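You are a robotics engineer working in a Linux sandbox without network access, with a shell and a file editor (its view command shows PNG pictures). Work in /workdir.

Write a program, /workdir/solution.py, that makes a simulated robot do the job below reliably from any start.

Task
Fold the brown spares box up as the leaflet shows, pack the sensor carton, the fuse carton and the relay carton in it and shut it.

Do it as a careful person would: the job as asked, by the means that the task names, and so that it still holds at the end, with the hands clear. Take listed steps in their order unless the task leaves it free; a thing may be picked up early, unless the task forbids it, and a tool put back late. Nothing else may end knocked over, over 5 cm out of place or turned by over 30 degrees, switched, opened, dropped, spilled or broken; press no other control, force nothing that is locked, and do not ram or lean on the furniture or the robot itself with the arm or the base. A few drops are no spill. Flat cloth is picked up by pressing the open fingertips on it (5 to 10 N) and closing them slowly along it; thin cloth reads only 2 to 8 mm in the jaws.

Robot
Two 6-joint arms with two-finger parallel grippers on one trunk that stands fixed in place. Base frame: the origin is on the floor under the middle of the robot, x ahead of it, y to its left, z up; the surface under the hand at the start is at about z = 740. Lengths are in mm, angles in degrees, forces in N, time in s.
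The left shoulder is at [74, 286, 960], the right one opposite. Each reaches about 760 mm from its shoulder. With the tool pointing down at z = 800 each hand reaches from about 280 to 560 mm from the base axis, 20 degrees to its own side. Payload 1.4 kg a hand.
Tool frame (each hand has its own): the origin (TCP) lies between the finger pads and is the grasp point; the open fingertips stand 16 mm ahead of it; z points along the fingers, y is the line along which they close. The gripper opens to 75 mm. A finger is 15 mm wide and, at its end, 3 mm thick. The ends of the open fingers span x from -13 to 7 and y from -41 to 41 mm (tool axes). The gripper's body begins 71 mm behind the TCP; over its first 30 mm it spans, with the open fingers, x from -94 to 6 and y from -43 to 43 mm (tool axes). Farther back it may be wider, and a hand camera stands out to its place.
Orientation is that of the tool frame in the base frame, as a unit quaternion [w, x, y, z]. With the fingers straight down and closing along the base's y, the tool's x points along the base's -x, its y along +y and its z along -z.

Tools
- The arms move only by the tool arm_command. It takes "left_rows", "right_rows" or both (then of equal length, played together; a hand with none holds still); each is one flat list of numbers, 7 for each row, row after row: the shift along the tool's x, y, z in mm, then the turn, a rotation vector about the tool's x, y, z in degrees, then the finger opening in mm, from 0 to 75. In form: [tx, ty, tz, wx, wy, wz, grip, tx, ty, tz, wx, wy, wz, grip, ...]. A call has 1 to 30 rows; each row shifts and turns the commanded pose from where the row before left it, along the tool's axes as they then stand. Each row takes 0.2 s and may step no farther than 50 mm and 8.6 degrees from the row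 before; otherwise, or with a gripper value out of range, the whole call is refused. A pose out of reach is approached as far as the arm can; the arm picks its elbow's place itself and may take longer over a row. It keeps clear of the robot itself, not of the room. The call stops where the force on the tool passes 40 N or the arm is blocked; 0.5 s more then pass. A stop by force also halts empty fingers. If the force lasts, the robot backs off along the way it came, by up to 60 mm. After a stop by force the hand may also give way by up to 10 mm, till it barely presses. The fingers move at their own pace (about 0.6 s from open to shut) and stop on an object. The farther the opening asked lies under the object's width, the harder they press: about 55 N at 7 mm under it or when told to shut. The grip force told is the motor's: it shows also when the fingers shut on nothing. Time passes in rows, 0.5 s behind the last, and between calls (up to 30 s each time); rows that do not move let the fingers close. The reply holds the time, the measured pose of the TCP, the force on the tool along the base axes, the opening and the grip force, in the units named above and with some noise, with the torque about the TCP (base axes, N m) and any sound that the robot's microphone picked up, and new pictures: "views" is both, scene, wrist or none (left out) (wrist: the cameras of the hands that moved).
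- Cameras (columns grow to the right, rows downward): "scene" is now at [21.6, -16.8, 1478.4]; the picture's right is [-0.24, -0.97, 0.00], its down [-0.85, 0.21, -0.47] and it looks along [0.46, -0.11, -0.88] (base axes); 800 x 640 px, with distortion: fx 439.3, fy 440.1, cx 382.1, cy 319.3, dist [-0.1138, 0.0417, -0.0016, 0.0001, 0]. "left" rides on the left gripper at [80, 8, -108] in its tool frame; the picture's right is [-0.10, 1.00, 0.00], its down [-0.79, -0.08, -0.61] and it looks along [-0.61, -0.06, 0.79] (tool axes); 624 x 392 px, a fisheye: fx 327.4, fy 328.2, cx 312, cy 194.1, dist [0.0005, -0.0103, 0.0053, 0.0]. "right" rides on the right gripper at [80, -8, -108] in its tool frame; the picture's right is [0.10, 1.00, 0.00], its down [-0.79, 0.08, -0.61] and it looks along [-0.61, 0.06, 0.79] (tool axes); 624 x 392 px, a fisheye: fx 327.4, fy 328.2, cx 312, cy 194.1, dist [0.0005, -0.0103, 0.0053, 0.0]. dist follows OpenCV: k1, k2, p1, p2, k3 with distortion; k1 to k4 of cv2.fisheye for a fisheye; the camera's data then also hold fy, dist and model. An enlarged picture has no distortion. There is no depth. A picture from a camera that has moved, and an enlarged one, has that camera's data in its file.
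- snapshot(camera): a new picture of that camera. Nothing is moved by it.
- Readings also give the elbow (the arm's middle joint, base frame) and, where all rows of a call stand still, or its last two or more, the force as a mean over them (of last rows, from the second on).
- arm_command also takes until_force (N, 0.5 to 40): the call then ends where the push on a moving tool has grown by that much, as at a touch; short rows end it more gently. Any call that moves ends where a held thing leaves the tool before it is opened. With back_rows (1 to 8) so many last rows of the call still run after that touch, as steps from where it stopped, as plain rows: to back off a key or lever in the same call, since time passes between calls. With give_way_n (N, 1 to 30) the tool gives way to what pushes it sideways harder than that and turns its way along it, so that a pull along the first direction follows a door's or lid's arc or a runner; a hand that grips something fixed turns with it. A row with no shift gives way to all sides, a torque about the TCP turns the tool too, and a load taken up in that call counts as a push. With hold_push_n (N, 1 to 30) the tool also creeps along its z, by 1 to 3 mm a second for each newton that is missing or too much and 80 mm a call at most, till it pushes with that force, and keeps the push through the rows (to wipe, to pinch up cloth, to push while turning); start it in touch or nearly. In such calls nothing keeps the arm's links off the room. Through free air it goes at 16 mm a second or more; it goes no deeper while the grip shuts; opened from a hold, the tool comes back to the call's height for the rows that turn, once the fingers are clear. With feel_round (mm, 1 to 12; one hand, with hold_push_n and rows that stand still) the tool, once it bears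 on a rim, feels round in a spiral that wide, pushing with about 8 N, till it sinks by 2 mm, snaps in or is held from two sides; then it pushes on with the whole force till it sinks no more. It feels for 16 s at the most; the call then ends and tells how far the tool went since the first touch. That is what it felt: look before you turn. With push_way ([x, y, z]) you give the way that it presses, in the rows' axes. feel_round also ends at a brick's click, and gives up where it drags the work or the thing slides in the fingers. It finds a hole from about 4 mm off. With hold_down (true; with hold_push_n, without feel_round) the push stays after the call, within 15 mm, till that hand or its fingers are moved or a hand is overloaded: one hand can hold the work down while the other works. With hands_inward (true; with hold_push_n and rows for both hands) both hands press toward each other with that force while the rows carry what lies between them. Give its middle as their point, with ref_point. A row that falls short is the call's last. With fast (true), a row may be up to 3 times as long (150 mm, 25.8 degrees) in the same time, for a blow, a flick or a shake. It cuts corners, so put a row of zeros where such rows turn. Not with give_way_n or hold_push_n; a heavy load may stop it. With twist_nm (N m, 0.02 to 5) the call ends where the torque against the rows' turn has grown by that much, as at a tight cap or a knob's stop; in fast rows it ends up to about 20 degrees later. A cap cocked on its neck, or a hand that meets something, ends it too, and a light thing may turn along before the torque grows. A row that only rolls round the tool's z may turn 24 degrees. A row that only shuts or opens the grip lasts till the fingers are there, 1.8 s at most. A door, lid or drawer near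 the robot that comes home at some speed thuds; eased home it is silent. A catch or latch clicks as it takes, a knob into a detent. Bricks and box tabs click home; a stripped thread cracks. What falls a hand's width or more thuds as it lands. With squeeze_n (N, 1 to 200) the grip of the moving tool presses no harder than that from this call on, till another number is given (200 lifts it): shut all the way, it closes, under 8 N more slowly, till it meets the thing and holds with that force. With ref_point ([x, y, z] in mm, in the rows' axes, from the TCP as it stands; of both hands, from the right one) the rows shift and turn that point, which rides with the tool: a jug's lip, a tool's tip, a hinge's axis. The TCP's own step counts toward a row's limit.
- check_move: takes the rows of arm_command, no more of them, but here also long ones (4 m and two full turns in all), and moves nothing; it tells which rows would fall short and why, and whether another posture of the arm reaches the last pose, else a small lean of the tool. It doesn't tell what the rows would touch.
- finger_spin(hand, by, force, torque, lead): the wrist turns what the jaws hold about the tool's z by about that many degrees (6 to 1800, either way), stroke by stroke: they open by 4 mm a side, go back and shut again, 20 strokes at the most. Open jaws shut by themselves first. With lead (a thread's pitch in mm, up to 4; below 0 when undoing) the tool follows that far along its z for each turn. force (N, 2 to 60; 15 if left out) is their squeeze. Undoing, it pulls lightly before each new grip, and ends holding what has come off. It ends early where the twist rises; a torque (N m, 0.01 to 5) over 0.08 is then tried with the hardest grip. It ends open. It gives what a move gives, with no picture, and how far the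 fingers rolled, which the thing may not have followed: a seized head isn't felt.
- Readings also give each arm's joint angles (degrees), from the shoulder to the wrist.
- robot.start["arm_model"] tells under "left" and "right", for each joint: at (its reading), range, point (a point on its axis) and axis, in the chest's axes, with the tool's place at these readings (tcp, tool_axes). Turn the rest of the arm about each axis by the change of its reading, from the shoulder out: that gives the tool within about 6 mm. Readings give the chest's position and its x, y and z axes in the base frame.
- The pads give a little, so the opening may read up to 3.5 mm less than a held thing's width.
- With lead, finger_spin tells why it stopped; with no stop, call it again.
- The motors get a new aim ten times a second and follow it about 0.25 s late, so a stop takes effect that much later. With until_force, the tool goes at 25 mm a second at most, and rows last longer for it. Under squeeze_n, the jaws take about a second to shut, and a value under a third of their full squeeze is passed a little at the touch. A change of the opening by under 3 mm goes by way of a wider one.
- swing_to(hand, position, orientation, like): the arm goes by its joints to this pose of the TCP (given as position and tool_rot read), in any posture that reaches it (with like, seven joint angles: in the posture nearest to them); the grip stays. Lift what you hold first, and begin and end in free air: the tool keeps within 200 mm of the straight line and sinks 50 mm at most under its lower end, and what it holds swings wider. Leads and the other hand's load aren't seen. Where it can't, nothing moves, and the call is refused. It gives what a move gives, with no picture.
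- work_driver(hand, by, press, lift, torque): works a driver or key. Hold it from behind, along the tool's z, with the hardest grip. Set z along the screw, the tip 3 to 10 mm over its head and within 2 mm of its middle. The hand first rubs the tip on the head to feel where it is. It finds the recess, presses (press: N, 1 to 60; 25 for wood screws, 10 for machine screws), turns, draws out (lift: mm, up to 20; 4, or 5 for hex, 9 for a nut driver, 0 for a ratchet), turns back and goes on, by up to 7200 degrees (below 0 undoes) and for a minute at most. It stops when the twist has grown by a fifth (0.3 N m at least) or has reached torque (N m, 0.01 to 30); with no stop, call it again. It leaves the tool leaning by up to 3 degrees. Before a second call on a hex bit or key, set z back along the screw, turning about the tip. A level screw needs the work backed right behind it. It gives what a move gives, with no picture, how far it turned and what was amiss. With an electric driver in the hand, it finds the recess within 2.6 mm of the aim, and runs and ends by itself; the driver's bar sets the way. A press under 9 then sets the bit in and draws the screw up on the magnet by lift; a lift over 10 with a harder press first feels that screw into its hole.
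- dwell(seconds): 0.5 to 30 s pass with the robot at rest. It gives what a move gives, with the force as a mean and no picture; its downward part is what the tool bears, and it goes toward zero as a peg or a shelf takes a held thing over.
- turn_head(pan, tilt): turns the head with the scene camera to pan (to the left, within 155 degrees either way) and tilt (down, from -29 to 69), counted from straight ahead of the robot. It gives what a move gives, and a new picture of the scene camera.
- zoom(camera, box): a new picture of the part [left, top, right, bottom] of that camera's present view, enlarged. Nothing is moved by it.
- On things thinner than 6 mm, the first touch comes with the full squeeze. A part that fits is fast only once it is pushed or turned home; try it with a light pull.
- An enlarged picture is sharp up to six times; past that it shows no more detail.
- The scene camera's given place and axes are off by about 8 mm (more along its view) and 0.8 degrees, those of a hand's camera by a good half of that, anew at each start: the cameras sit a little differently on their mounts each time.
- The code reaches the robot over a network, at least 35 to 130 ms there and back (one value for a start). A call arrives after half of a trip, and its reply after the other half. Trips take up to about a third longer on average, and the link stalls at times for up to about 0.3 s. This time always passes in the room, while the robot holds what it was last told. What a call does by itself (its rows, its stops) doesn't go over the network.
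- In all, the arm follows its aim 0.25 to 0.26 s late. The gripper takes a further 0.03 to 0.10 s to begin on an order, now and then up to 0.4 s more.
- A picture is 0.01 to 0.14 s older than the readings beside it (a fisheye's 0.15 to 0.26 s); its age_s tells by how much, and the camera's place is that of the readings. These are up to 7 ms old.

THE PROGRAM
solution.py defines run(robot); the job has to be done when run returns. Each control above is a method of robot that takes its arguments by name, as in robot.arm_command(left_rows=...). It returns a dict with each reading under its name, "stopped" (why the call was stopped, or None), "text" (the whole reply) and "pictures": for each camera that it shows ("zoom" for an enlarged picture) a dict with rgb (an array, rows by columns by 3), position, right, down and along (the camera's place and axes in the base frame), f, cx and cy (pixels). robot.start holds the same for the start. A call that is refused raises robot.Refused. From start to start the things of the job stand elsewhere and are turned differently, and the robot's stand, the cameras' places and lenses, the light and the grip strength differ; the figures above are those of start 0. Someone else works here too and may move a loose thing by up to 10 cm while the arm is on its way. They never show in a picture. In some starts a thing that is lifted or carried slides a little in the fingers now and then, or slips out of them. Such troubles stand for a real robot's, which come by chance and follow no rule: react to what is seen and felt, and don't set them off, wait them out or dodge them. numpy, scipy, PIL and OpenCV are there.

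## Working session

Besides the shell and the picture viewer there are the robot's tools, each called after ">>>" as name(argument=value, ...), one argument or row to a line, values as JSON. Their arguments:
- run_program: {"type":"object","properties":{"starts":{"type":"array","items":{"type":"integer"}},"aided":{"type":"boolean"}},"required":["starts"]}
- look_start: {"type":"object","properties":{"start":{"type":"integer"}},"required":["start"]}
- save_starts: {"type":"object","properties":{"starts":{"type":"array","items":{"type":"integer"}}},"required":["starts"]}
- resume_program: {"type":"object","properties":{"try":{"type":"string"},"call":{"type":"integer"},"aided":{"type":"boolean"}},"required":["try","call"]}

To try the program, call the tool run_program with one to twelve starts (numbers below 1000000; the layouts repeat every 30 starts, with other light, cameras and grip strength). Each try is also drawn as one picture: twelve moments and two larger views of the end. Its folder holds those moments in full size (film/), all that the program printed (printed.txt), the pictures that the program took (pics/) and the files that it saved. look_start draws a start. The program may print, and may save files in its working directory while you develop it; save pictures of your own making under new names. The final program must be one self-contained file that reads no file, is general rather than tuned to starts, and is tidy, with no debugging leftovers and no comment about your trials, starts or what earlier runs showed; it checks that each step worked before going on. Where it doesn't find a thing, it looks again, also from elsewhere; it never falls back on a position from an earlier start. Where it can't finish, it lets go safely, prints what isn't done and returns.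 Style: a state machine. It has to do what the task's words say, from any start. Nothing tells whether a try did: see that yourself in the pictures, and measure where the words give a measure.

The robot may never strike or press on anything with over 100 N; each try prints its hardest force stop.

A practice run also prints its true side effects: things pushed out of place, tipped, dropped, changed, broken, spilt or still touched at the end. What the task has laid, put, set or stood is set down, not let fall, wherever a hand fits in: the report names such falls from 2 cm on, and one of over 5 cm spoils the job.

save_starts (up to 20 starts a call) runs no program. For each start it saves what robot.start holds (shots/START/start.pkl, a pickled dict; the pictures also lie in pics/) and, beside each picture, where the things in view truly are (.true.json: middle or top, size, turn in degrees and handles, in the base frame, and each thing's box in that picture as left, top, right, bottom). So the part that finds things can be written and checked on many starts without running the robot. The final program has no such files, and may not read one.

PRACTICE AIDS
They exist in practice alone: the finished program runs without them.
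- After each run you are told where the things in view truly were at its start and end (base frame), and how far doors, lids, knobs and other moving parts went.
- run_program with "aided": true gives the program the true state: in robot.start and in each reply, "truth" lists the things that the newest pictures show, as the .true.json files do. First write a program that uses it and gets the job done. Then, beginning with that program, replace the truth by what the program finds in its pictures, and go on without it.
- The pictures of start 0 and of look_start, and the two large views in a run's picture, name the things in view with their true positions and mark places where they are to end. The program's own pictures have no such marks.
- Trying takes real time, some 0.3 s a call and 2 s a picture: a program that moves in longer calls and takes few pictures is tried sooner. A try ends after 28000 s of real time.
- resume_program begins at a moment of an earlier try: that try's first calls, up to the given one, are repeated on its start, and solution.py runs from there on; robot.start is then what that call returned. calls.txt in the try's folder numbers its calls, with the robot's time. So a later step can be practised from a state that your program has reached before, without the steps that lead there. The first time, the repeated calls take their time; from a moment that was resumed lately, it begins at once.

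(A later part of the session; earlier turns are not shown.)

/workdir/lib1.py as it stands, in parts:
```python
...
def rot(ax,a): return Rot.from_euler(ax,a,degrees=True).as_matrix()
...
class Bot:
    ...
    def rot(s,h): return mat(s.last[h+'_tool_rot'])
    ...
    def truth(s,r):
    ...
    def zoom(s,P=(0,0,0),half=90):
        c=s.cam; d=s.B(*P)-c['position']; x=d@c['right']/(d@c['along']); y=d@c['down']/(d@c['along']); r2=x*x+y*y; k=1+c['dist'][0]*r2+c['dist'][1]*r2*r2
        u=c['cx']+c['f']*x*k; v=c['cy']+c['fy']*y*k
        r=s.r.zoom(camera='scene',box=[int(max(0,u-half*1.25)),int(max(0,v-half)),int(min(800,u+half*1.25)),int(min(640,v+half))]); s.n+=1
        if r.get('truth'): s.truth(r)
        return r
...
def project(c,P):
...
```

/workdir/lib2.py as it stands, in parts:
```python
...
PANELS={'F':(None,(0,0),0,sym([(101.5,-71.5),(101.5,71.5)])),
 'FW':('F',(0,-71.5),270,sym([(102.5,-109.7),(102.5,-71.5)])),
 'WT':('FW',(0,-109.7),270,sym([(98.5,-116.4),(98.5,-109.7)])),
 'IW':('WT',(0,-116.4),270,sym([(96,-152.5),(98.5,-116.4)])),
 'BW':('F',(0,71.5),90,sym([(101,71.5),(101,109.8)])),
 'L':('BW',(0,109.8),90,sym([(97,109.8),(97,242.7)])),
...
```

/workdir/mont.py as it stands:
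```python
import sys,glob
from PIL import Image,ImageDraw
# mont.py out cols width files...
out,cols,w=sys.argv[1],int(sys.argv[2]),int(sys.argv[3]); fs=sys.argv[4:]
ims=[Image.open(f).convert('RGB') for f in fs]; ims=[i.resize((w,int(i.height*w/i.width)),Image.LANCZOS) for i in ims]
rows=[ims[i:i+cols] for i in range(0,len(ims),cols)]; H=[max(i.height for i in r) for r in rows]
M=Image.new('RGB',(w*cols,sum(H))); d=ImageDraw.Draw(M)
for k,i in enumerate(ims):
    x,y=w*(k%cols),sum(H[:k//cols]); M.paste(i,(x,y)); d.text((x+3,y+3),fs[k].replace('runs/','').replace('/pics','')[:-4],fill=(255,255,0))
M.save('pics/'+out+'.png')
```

```bash
cd /workdir; R=runs/068_start39; head -120 $R/printed.txt | cut -c1-170; ls $R/pics/*zoom.png | xargs -n1 basename | tr '\n' ' '; python3 mont.py a 3 660 $(ls $R/pics/*zoom.png | tail -n +7 | head -6)
```

```text
       box [382, -9, 741] -100 tilt 0
== start
== drag
   e [-5.5 12.5 -0. ] [-1.6 -3.1 -0. ]
   e [  7.5 -22.2  -0. ] [ 0.4 -3.1 -0. ]
   e [  8.6 -23.4  -0. ] [ 0.2 -2.8 -0. ]
       box [394, 1, 742] -96 tilt 0
   e [-3.7 13.3 -0. ] [-1.4 -3.1 -0. ]
   e [ -1.3 -21.7  -0. ] [-0.5 -2.4 -0. ]
   e [  2.5 -23.4  -0. ] [-0.3 -1.9 -0. ]
       box [393, 3, 741] -96 tilt 0
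   e [-3. 14. -0.] [-0.8 -1.8 -0. ]
   e [ -1.3 -27.3  -0. ] [-0.5 -1.4 -0. ]
   e [  1.2 -25.2  -0. ] [-0.5 -0.8 -0. ]
       box [395, 3, 741] -95 tilt 0
   e [-1.1 10.8 -0. ] [-1.6 -1.4 -0. ]
   e [-2.8 -8.5 -0. ] [-1.5 -1.3 -0. ]
   e [ -1.6 -11.7  -0. ] [-0.5 -0.9 -0. ]
       box [397, 2, 741] -93 tilt 0
== crease1
38 a17    t65.8 l tip [-85.1  32.2  67.8] err [ 5.2 -2.8 -5.2] F [-10.1   0.7  -1.2] g 70.2
       BW=4 LS=2 RS=15 box [396, -1, 768] -93 tilt 15
39 a40    t71.1 l tip [-45.9  30.  147.2] err [-0.6 -5.  -8.8] F [-12.9  -6.5   0.3] g 70.1
       BW=10 L=4 LS=4 RLW=4 RS=36 box [395, -18, 802] -93 tilt 36
       BW=-0 L=0 LS=1 RLW=2 RS=11 box [397, 3, 742] -94 tilt 0
       box [397, 3, 742] -94 tilt 0
== crease2
46 up     t90.2 r tip [ 85.5  38.3 142.2] err [13.9  3.3 -3.1] F [ 5.2 -1.  -1.4] g 0.0
       BW=8 L=3 LLW=4 LS=32 RS=25 box [398, 20, 800] -94 tilt 34
       BW=-0 L=0 LLW=2 LS=10 RS=15 box [397, 3, 742] -94 tilt 0
       box [397, 3, 742] -94 tilt 0
== side_r
52 70     t108.4 r tip [116.6  10.1  24.5] err [ 2.4  0.1 -3.2] F [ 4.4  0.1 -4.5] g 0.0
       RS=61 box [397, 3, 741] -94 tilt 0
53 150    t112.2 r tip [78.8  8.3 15.4] err [ 3.5 -1.7  1.2] F [10.6 -3.5 20.4] g 0.0
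       RBE=-24 RFE=-24 RS=146 box [397, 3, 741] -94 tilt 0
54 held   t118.6 r tip [75.4  8.5  9.7] err [ 0.1 -1.5 -4.6] F [ 7.7 -2.  14.9] g 0.0
       RBE=-76 RFE=-76 RS=160 box [396, 3, 741] -94 tilt 0
55 rel    t121.2 r tip [125.3  20.9  74.9] err [-4.7 10.9  4.9] F [-0.5 -1.  -0.4] g 0.0
       RBE=-41 RFE=-41 RS=93 box [396, 3, 741] -94 tilt 0
       box [396, 3, 741] -94 tilt 0
== side_l
61 70     t137.2 l tip [-117.7   11.8   23.1] err [-3.5  1.8 -4.6] F [-6.3  3.3 -5.1] g 0.0
       LS=52 box [396, 3, 741] -94 tilt 0
62 150    t140.9 l tip [-73.3   9.2  14.2] err [ 1.9 -0.8 -0.1] F [-7.9 -2.6 17.7] g 0.0
       LBE=-17 LFE=-17 LS=143 box [396, 3, 741] -94 tilt 0
63 held   t147.3 l tip [-69.8   9.5   8.7] err [ 5.5 -0.5 -5.6] F [-6.1 -0.5 13. ] g 0.0
       LBE=-72 LFE=-72 LS=159 box [396, 3, 741] -94 tilt 0
64 rel    t149.9 l tip [-126.6   15.    71.7] err [3.4 5.  1.7] F [ 0.1 -1.  -1.3] g 0.0
       LBE=-36 LFE=-36 LS=91 box [396, 3, 741] -94 tilt 0
       box [396, 3, 741] -94 tilt 0
== ears_r
71 top    t168.0 r tip [86.  56.2 26.4] err [0.3 7.4 0.6] F [-3.   5.4 -1.4] g 0.0
       RBE=147 RS=85 box [396, 3, 741] -94 tilt 0
74 top    t183.3 r tip [ 86.9 -47.5  24.4] err [-1.1 -6.5 -0.6] F [-1.6 -0.2 -2. ] g 0.0
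       RBE=82 RFE=146 RS=83 box [396, 2, 741] -94 tilt 0
       RFE=79 box [396, 2, 741] -94 tilt 0
       box [396, 2, 741] -94 tilt 0
== ears_l
82 top    t206.9 l tip [-83.5  60.4  25.6] err [ 2.1 11.6 -0.2] F [ 2.4  7.4 -0.9] g 0.0
       LBE=150 LS=82 box [395, 2, 741] -93 tilt 0
85 top    t222.3 l tip [-93.  -69.1  16.9] err [ -5.  -28.1  -8.1] F [ 1.2 -4.8 -3.2] g 0.0
       LBE=83 LFE=136 box [398, 4, 741] -95 tilt 0
       LFE=75 LS=84 box [398, 4, 741] -95 tilt 0
       box [398, 4, 741] -95 tilt 0
== crease_f
91 grip   t239.6 l tip [ -19.2 -105.1    1.1] err [-4.2 -8.1 -1.9] F [-4.5  0.7 29.8] g 0.0
91 grip   t239.6 r tip [104.4  16.6  21.4] err [ 2.9 -1.4  3.4] F [0.4 0.1 3.9] g 2.2
       RS=90 box [399, 2, 742] -95 tilt 0
92 tilt   t245.3 r tip [107.9 -42.3  82.7] err [ 6.4 -1.3 -4.6] F [-4.1  5.5 -5.2] g 2.2
       FW=58 LFE=81 LS=80 RFE=86 RS=89 box [363, 3, 803] -97 tilt 59
       FW=24 LFE=74 LS=73 RFE=79 box [411, 12, 742] -93 tilt 0
       box [411, 12, 742] -93 tilt 0
== square
       FW=21 LS=87 box [410, 13, 742] -93 tilt 0
       box [410, 13, 742] -93 tilt 0
== roll
104 up     t279.8 r tip [ 32.5 -74.3  72. ] err [-2.5 -1.3  7. ] F [ 3.3 -6.9  2.3] g 0.0
       FW=81 IW=6 LFE=88 LS=81 RFE=88 RS=85 WT=7 box [410, 13, 741] -93 tilt 0
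105 90     t284.3 r tip [ 32.4 -58.2  40.3] err [-2.4  4.7 -2.9] F [-0.4  0.9  9.9] g 47.8
       FW=91 IW=18 LFE=102 LS=85 RFE=101 WT=72 box [411, 13, 741] -93 tilt 0
106 120    t286.1 r tip [ 35.1 -70.5  14.7] err [  0.3  -0.5 -12.5] F [-0.9  3.6  7.2] g 47.9
       FW=88 IW=45 LFE=89 LS=90 RFE=89 RS=90 WT=98 box [411, 13, 741] -93 tilt 0
107 150    t288.4 r tip [ 38.  -62.9   1.6] err [  3.2   4.1 -12.9] F [1.3 0.1 6.6] g 26.2
       IW=58 box [409, 13, 741] -93 tilt 0
108 shut   t290.8 r tip [ 37.5 -67.5   3.8] err [  2.5   0.5 -10.2] F [-4.2  4.2  0.7] g 9.2
       FW=90 IW=109 WT=71 box [409, 12, 741] -94 tilt 0
       IW=104 WT=75 box [358, -4, 742] -93 tilt 0
       box [358, -4, 742] -93 tilt 0
== seat
   ! heard: click, click
114 seat   t306.9 r tip [  1.5 -69.5  38.9] err [ 1.5 -0.5 -2.1] F [ 2.5 -0.4 25.3] g 0.0
       IW=90 WT=89 box [358, -4, 742] -93 tilt 0
       box [357, -4, 742] -93 tilt 0
== again
120 top    t323.6 r tip [87.2 52.7 27.6] err [-1.1  5.8  1.9] F [-4.3  5.7 -1.2] g 0.0
       LBE=80 LS=92 RBE=155 box [357, -4, 741] -93 tilt 0
       RBE=88 box [357, -4, 742] -93 tilt 0
       box [357, -4, 742] -93 tilt 0
126 top    t342.1 l tip [-83.1  54.   26.3] err [5.2 7.1 0.5] F [ 3.5  5.3 -1.6] g 0.0
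       LBE=172 box [357, -4, 741] -93 tilt 0
       LBE=96 box [357, -4, 741] -93 tilt 0
       box [357, -4, 741] -93 tilt 0
== crease_b
132 grip   t357.9 l tip [-12.3  83.1  -0.5] err [ 2.7 -7.9 -3.5] F [-5.6 -1.8 27.7] g 0.0
132 grip   t357.9 r tip [104.9  -2.7  18.1] err [ 3.4 -2.7  0.1] F [-0.1  1.8  2.4] g 2.0
       box [361, -5, 741] -94 tilt 0
133 tilt   t362.2 r tip [105.2  24.3  65.5] err [ 3.7 -1.   7. ] F [ 3.9 -7.8  5.9] g 2.0
       BW=37 box [375, -6, 785] -94 tilt 37
       BW=14 box [362, 0, 741] -92 tilt 0
       box [362, 0, 741] -92 tilt 0
== wing_r
   ! stopped in row 11 (left hand): the arm was blocked; the commanded pose is now the measured one
141 stop   t383.1 l tip [ 12.7 173.7   6.2] err [0. 0. 0.] F [-0.2 -1.   3.6] g 0.0
FAILED stop
004_zoom.png 014_zoom.png 024_zoom.png 034_zoom.png 044_zoom.png 056_zoom.png 065_zoom.png 079_zoom.png 092_zoom.png 106_zoom.png 119_zoom.png 128_zoom.png 133_zoom.png 146_zoom.png 152_zoom.png 160_zoom.png 167_zoom.png 175_zoom.png 
```

View /workdir/pics/a.png

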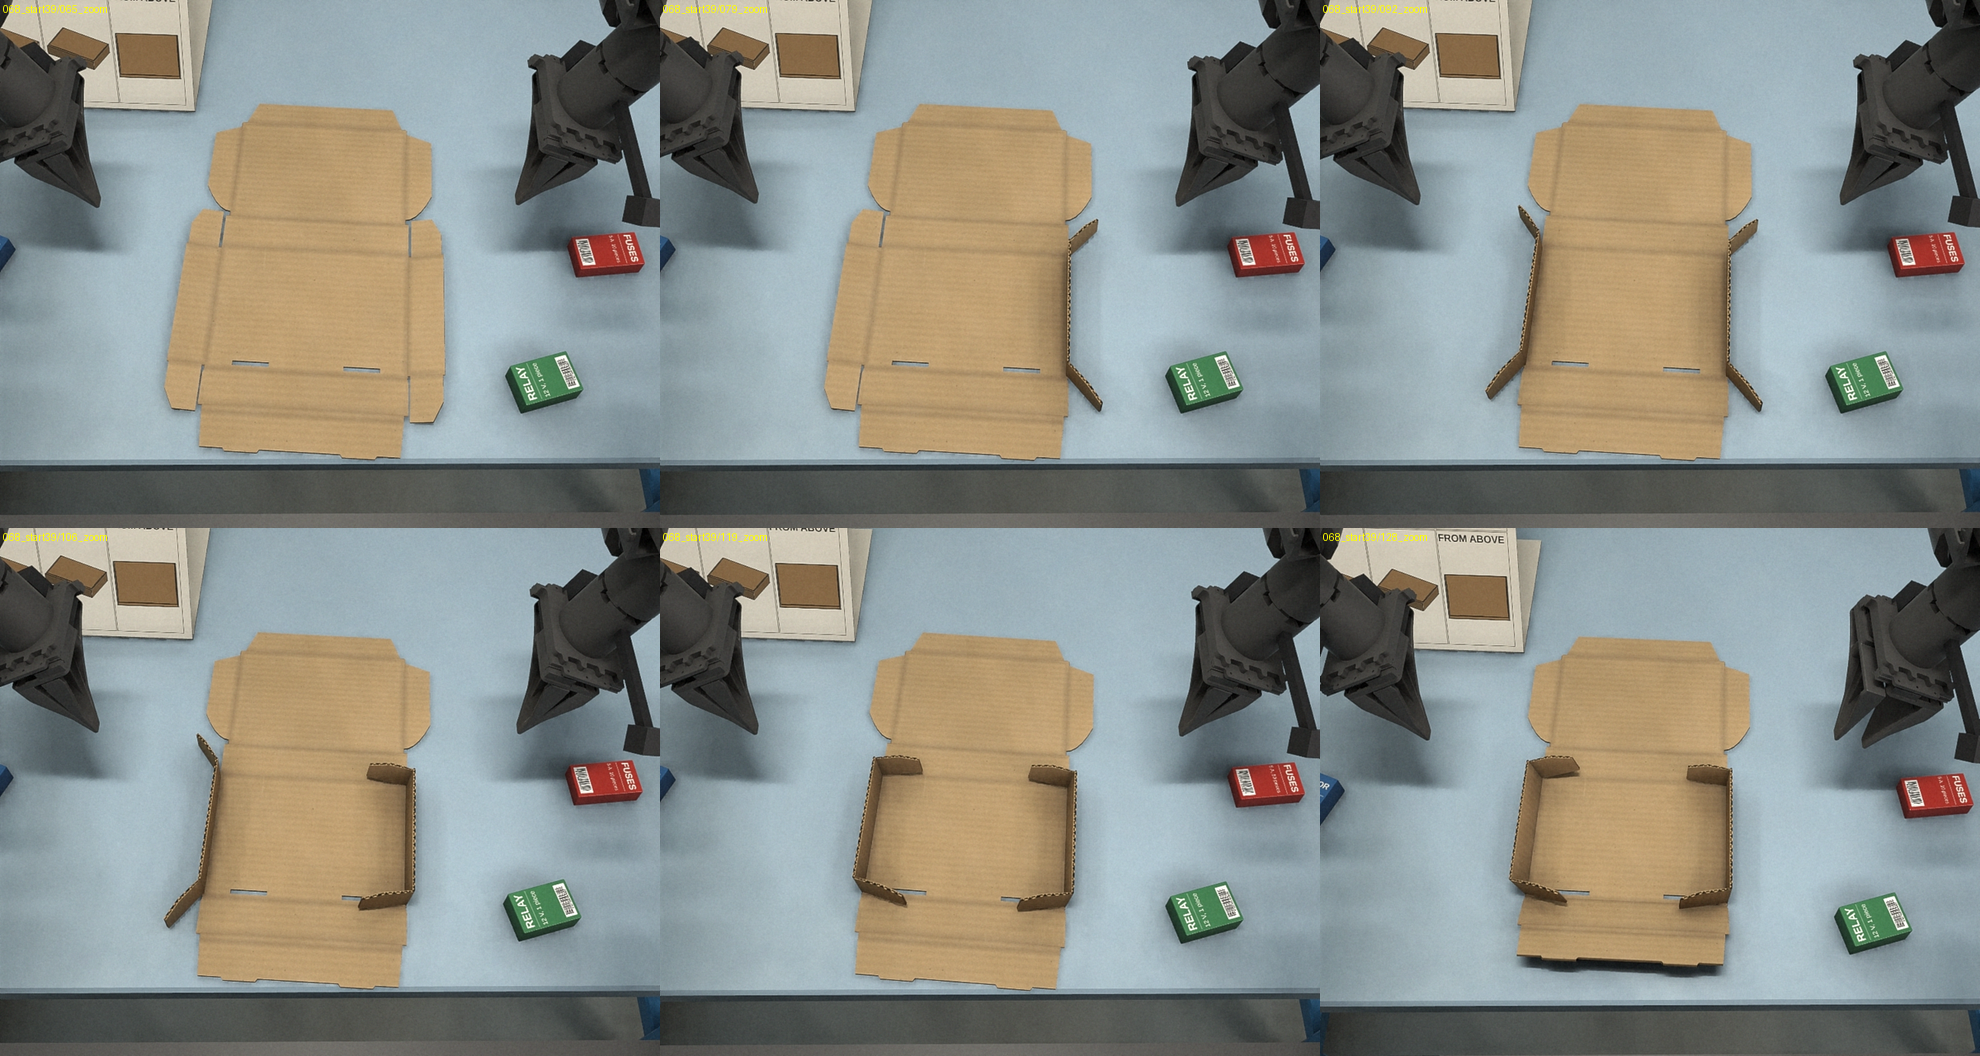

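```bash
cd /workdir && for R in runs/068_start39 runs/067_start9 runs/067_start24 runs/067_start26 runs/066_start9; do echo $R; stat -c '%y %n' $R/solution.py $R/pics/000_scene.png $(ls $R/pics/*.png | tail -1) $R/film.png $R/calls.txt | cut -c12-19,36-; tail -1 $R/calls.txt; ls $R/pics/*.png | wc -l; done; stat -c '%y %n' runs/068_start39/ck_*.pkl | sort | cut -c12-19,36-; cat runs/068_start39/ck.txt; nproc
```

```text
runs/068_start39
02:21:25 runs/068_start39/solution.py
00:00:00 runs/068_start39/pics/000_scene.png
00:00:00 runs/068_start39/pics/175_zoom.png
00:00:00 runs/068_start39/film.png
00:00:00 runs/068_start39/calls.txt
144 383.1 s arm_command
89
runs/067_start9
02:15:50 runs/067_start9/solution.py
00:00:00 runs/067_start9/pics/000_scene.png
00:00:00 runs/067_start9/pics/056_right.png
00:00:00 runs/067_start9/film.png
00:00:00 runs/067_start9/calls.txt
43 85.2 s arm_command
40
runs/067_start24
02:15:51 runs/067_start24/solution.py
00:00:00 runs/067_start24/pics/000_scene.png
00:00:00 runs/067_start24/pics/043_right.png
00:00:00 runs/067_start24/film.png
00:00:00 runs/067_start24/calls.txt
33 69.2 s arm_command
35
runs/067_start26
02:15:51 runs/067_start26/solution.py
00:00:00 runs/067_start26/pics/000_scene.png
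00:00:00 runs/067_start26/pics/043_right.png
00:00:00 runs/067_start26/film.png
00:00:00 runs/067_start26/calls.txt
34 68.2 s arm_command
35
runs/066_start9
02:08:06 runs/066_start9/solution.py
00:00:00 runs/066_start9/pics/225_scene.png
00:00:00 runs/066_start9/film.png
00:00:00 runs/066_start9/calls.txt
180 539.4 s arm_command
46
02:21:31 runs/068_start39/ck_start.pkl
02:23:36 runs/068_start39/ck_drag.pkl
02:24:43 runs/068_start39/ck_crease1.pkl
02:25:20 runs/068_start39/ck_crease2.pkl
02:26:28 runs/068_start39/ck_side_r.pkl
02:27:32 runs/068_start39/ck_side_l.pkl
02:28:49 runs/068_start39/ck_ears_r.pkl
02:30:21 runs/068_start39/ck_ears_l.pkl
02:31:25 runs/068_start39/ck_crease_f.pkl
02:31:41 runs/068_start39/ck_square.pkl
02:32:49 runs/068_start39/ck_roll.pkl
02:33:07 runs/068_start39/ck_seat.pkl
02:34:18 runs/068_start39/ck_again.pkl
02:35:02 runs/068_start39/ck_crease_b.pkl
start 2.0
drag 54.9
crease1 81.5
crease2 97.9
side_r 126.9
side_l 155.6
ears_r 194.4
ears_l 233.6
crease_f 258.6
square 268.1
roll 301.9
seat 313.5
again 351.6
crease_b 374.7
2stat: cannot statx 'runs/066_start9/pics/000_scene.png': No such file or directory
```

```bash
cd /workdir && for R in $(ls -d runs/* | tail -45); do echo $R $(stat -c '%y' $R/solution.py | cut -c12-19) $(stat -c '%z' $R/calls.txt | cut -c12-19) $(tail -1 $R/calls.txt) $(ls $R/pics/*.png | wc -l); done
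```

```text
runs/027_start9 23:19:26 23:20:47 15 26.1 s arm_command 16
runs/028_start9 23:21:34 23:23:37 21 63.3 s arm_command 25
runs/029_start9 23:24:45 23:26:32 14 41.7 s arm_command 15
runs/030_start9 23:27:16 23:29:10 48 44.7 s arm_command 31
runs/031_start9 23:29:51 23:31:36 20 42.9 s arm_command 13
runs/032_start9 23:32:21 23:34:21 34 41.4 s arm_command 19
runs/033_start9 23:37:45 23:39:38 18 65.2 s arm_command 14
runs/034_start9 23:40:27 23:43:24 24 89.6 s arm_command 13
runs/035_start9 23:43:52 23:47:15 37 136.2 s arm_command 13
runs/036_start9 23:49:50 23:52:01 26 67.5 s arm_command 25
runs/037_start9 23:52:30 23:54:46 26 66.3 s arm_command 25
runs/038_start9 23:55:35 23:59:21 64 89.1 s arm_command 31
runs/039_start9 00:00:35 00:03:22 28 74.0 s arm_command 27
runs/040_start9 00:06:15 00:10:19 46 140.3 s arm_command 42
runs/041_start39 00:11:13 00:19:06 100 242.5 s arm_command 35
runs/041_start9 00:11:13 00:18:58 100 239.4 s arm_command 35
runs/042_start9 00:20:27 00:22:19 18 58.9 s arm_command 26
runs/043_start9 00:23:23 00:26:19 45 102.2 s arm_command 38
runs/044_start9 00:27:41 00:31:51 80 210.8 s arm_command 32
runs/045_start9 00:35:16 00:40:10 91 245.0 s arm_command 30
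runs/046_start9 00:44:10 00:46:43 91 249.6 s arm_command 7
runs/047_start9 00:47:30 00:48:29 92 249.9 s arm_command 8
runs/048_start9 00:48:54 00:49:52 92 249.8 s arm_command 8
runs/049_start9 00:50:51 00:51:49 92 250.5 s arm_command 8
runs/050_start9 00:52:57 00:53:42 46 100.8 s arm_command 7
runs/051_start9 00:54:17 00:58:52 91 254.1 s arm_command 39
runs/052_start9 01:00:34 01:06:12 111 313.9 s arm_command 45
runs/053_start9 01:09:22 01:14:25 109 306.8 s arm_command 15
runs/054_start9 01:17:13 01:18:28 102 286.8 s arm_command 4
runs/055_start9 01:19:26 01:20:51 108 305.4 s arm_command 9
runs/056_start9 01:22:02 01:25:12 127 362.0 s arm_command 24
runs/057_start9 01:26:39 01:29:47 141 393.0 s arm_command 22
runs/058_start9 01:31:52 01:34:01 139 389.0 s arm_command 20
runs/059_start9 01:35:00 01:36:32 127 361.0 s arm_command 9
runs/060_start9 01:39:08 01:40:33 127 363.9 s arm_command 6
runs/061_start9 01:41:25 01:43:03 127 361.8 s arm_command 6
runs/062_start9 01:44:32 01:50:13 158 466.8 s arm_command 31
runs/063_start9 01:53:50 01:57:36 157 454.6 s arm_command 14
runs/064_start9 01:58:45 02:01:48 170 491.5 s arm_command 25
runs/065_start9 02:02:29 02:05:24 184 530.8 s arm_command 24
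runs/066_start9 02:08:06 02:12:30 180 539.4 s arm_command 46
runs/067_start24 02:15:51 02:18:44 33 69.2 s arm_command 35
runs/067_start26 02:15:51 02:18:43 34 68.2 s arm_command 35
runs/067_start9 02:15:50 02:19:46 43 85.2 s arm_command 40
runs/068_start39 02:21:25 02:35:50 144 383.1 s arm_command 89
```

```bash
cd /workdir
cat > v0.py <<'EOF'
import json,numpy as np,cv2,glob
exec(open('lib1.py').read()); exec(open('lib2.py').read())
def load(f):
    c=json.load(open(f[:-4]+'.json')); c={k:(np.array(v) if isinstance(v,list) else v) for k,v in c.items()}; c['rgb']=cv2.imread(f)[:,:,::-1].copy(); return c
if __name__=='__main__':
    out=[]
    for f,(x,y,a) in (('runs/068_start39/pics/044_zoom.png',(397,2,-93)),('runs/067_start24/pics/'+sorted(glob.glob('runs/067_start24/pics/*zoom.png'))[0].split('/')[-1],(410,5,-89))):
        c=load(f); k=3
        X,Y=np.meshgrid(np.arange(-160,160,1/k),np.arange(295,-175,-1/k)); P=np.stack([X,Y,X*0+3],-1)@rot('z',a).T+[x,y,740]
        uv=project(c,P).astype(np.float32); im=cv2.remap(c['rgb'],uv[...,0],uv[...,1],cv2.INTER_CUBIC)
        for n,p in PANELS.items(): q=np.array(p[3]); cv2.polylines(im,[np.int32(np.c_[q[:,0]+160,295-q[:,1]]*k)],True,(255,0,0))
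        out.append(im)
    cv2.imwrite('pics/a.png',np.hstack(out)[:,:,::-1])
EOF
python3 v0.py
```

```text
(no output)
```

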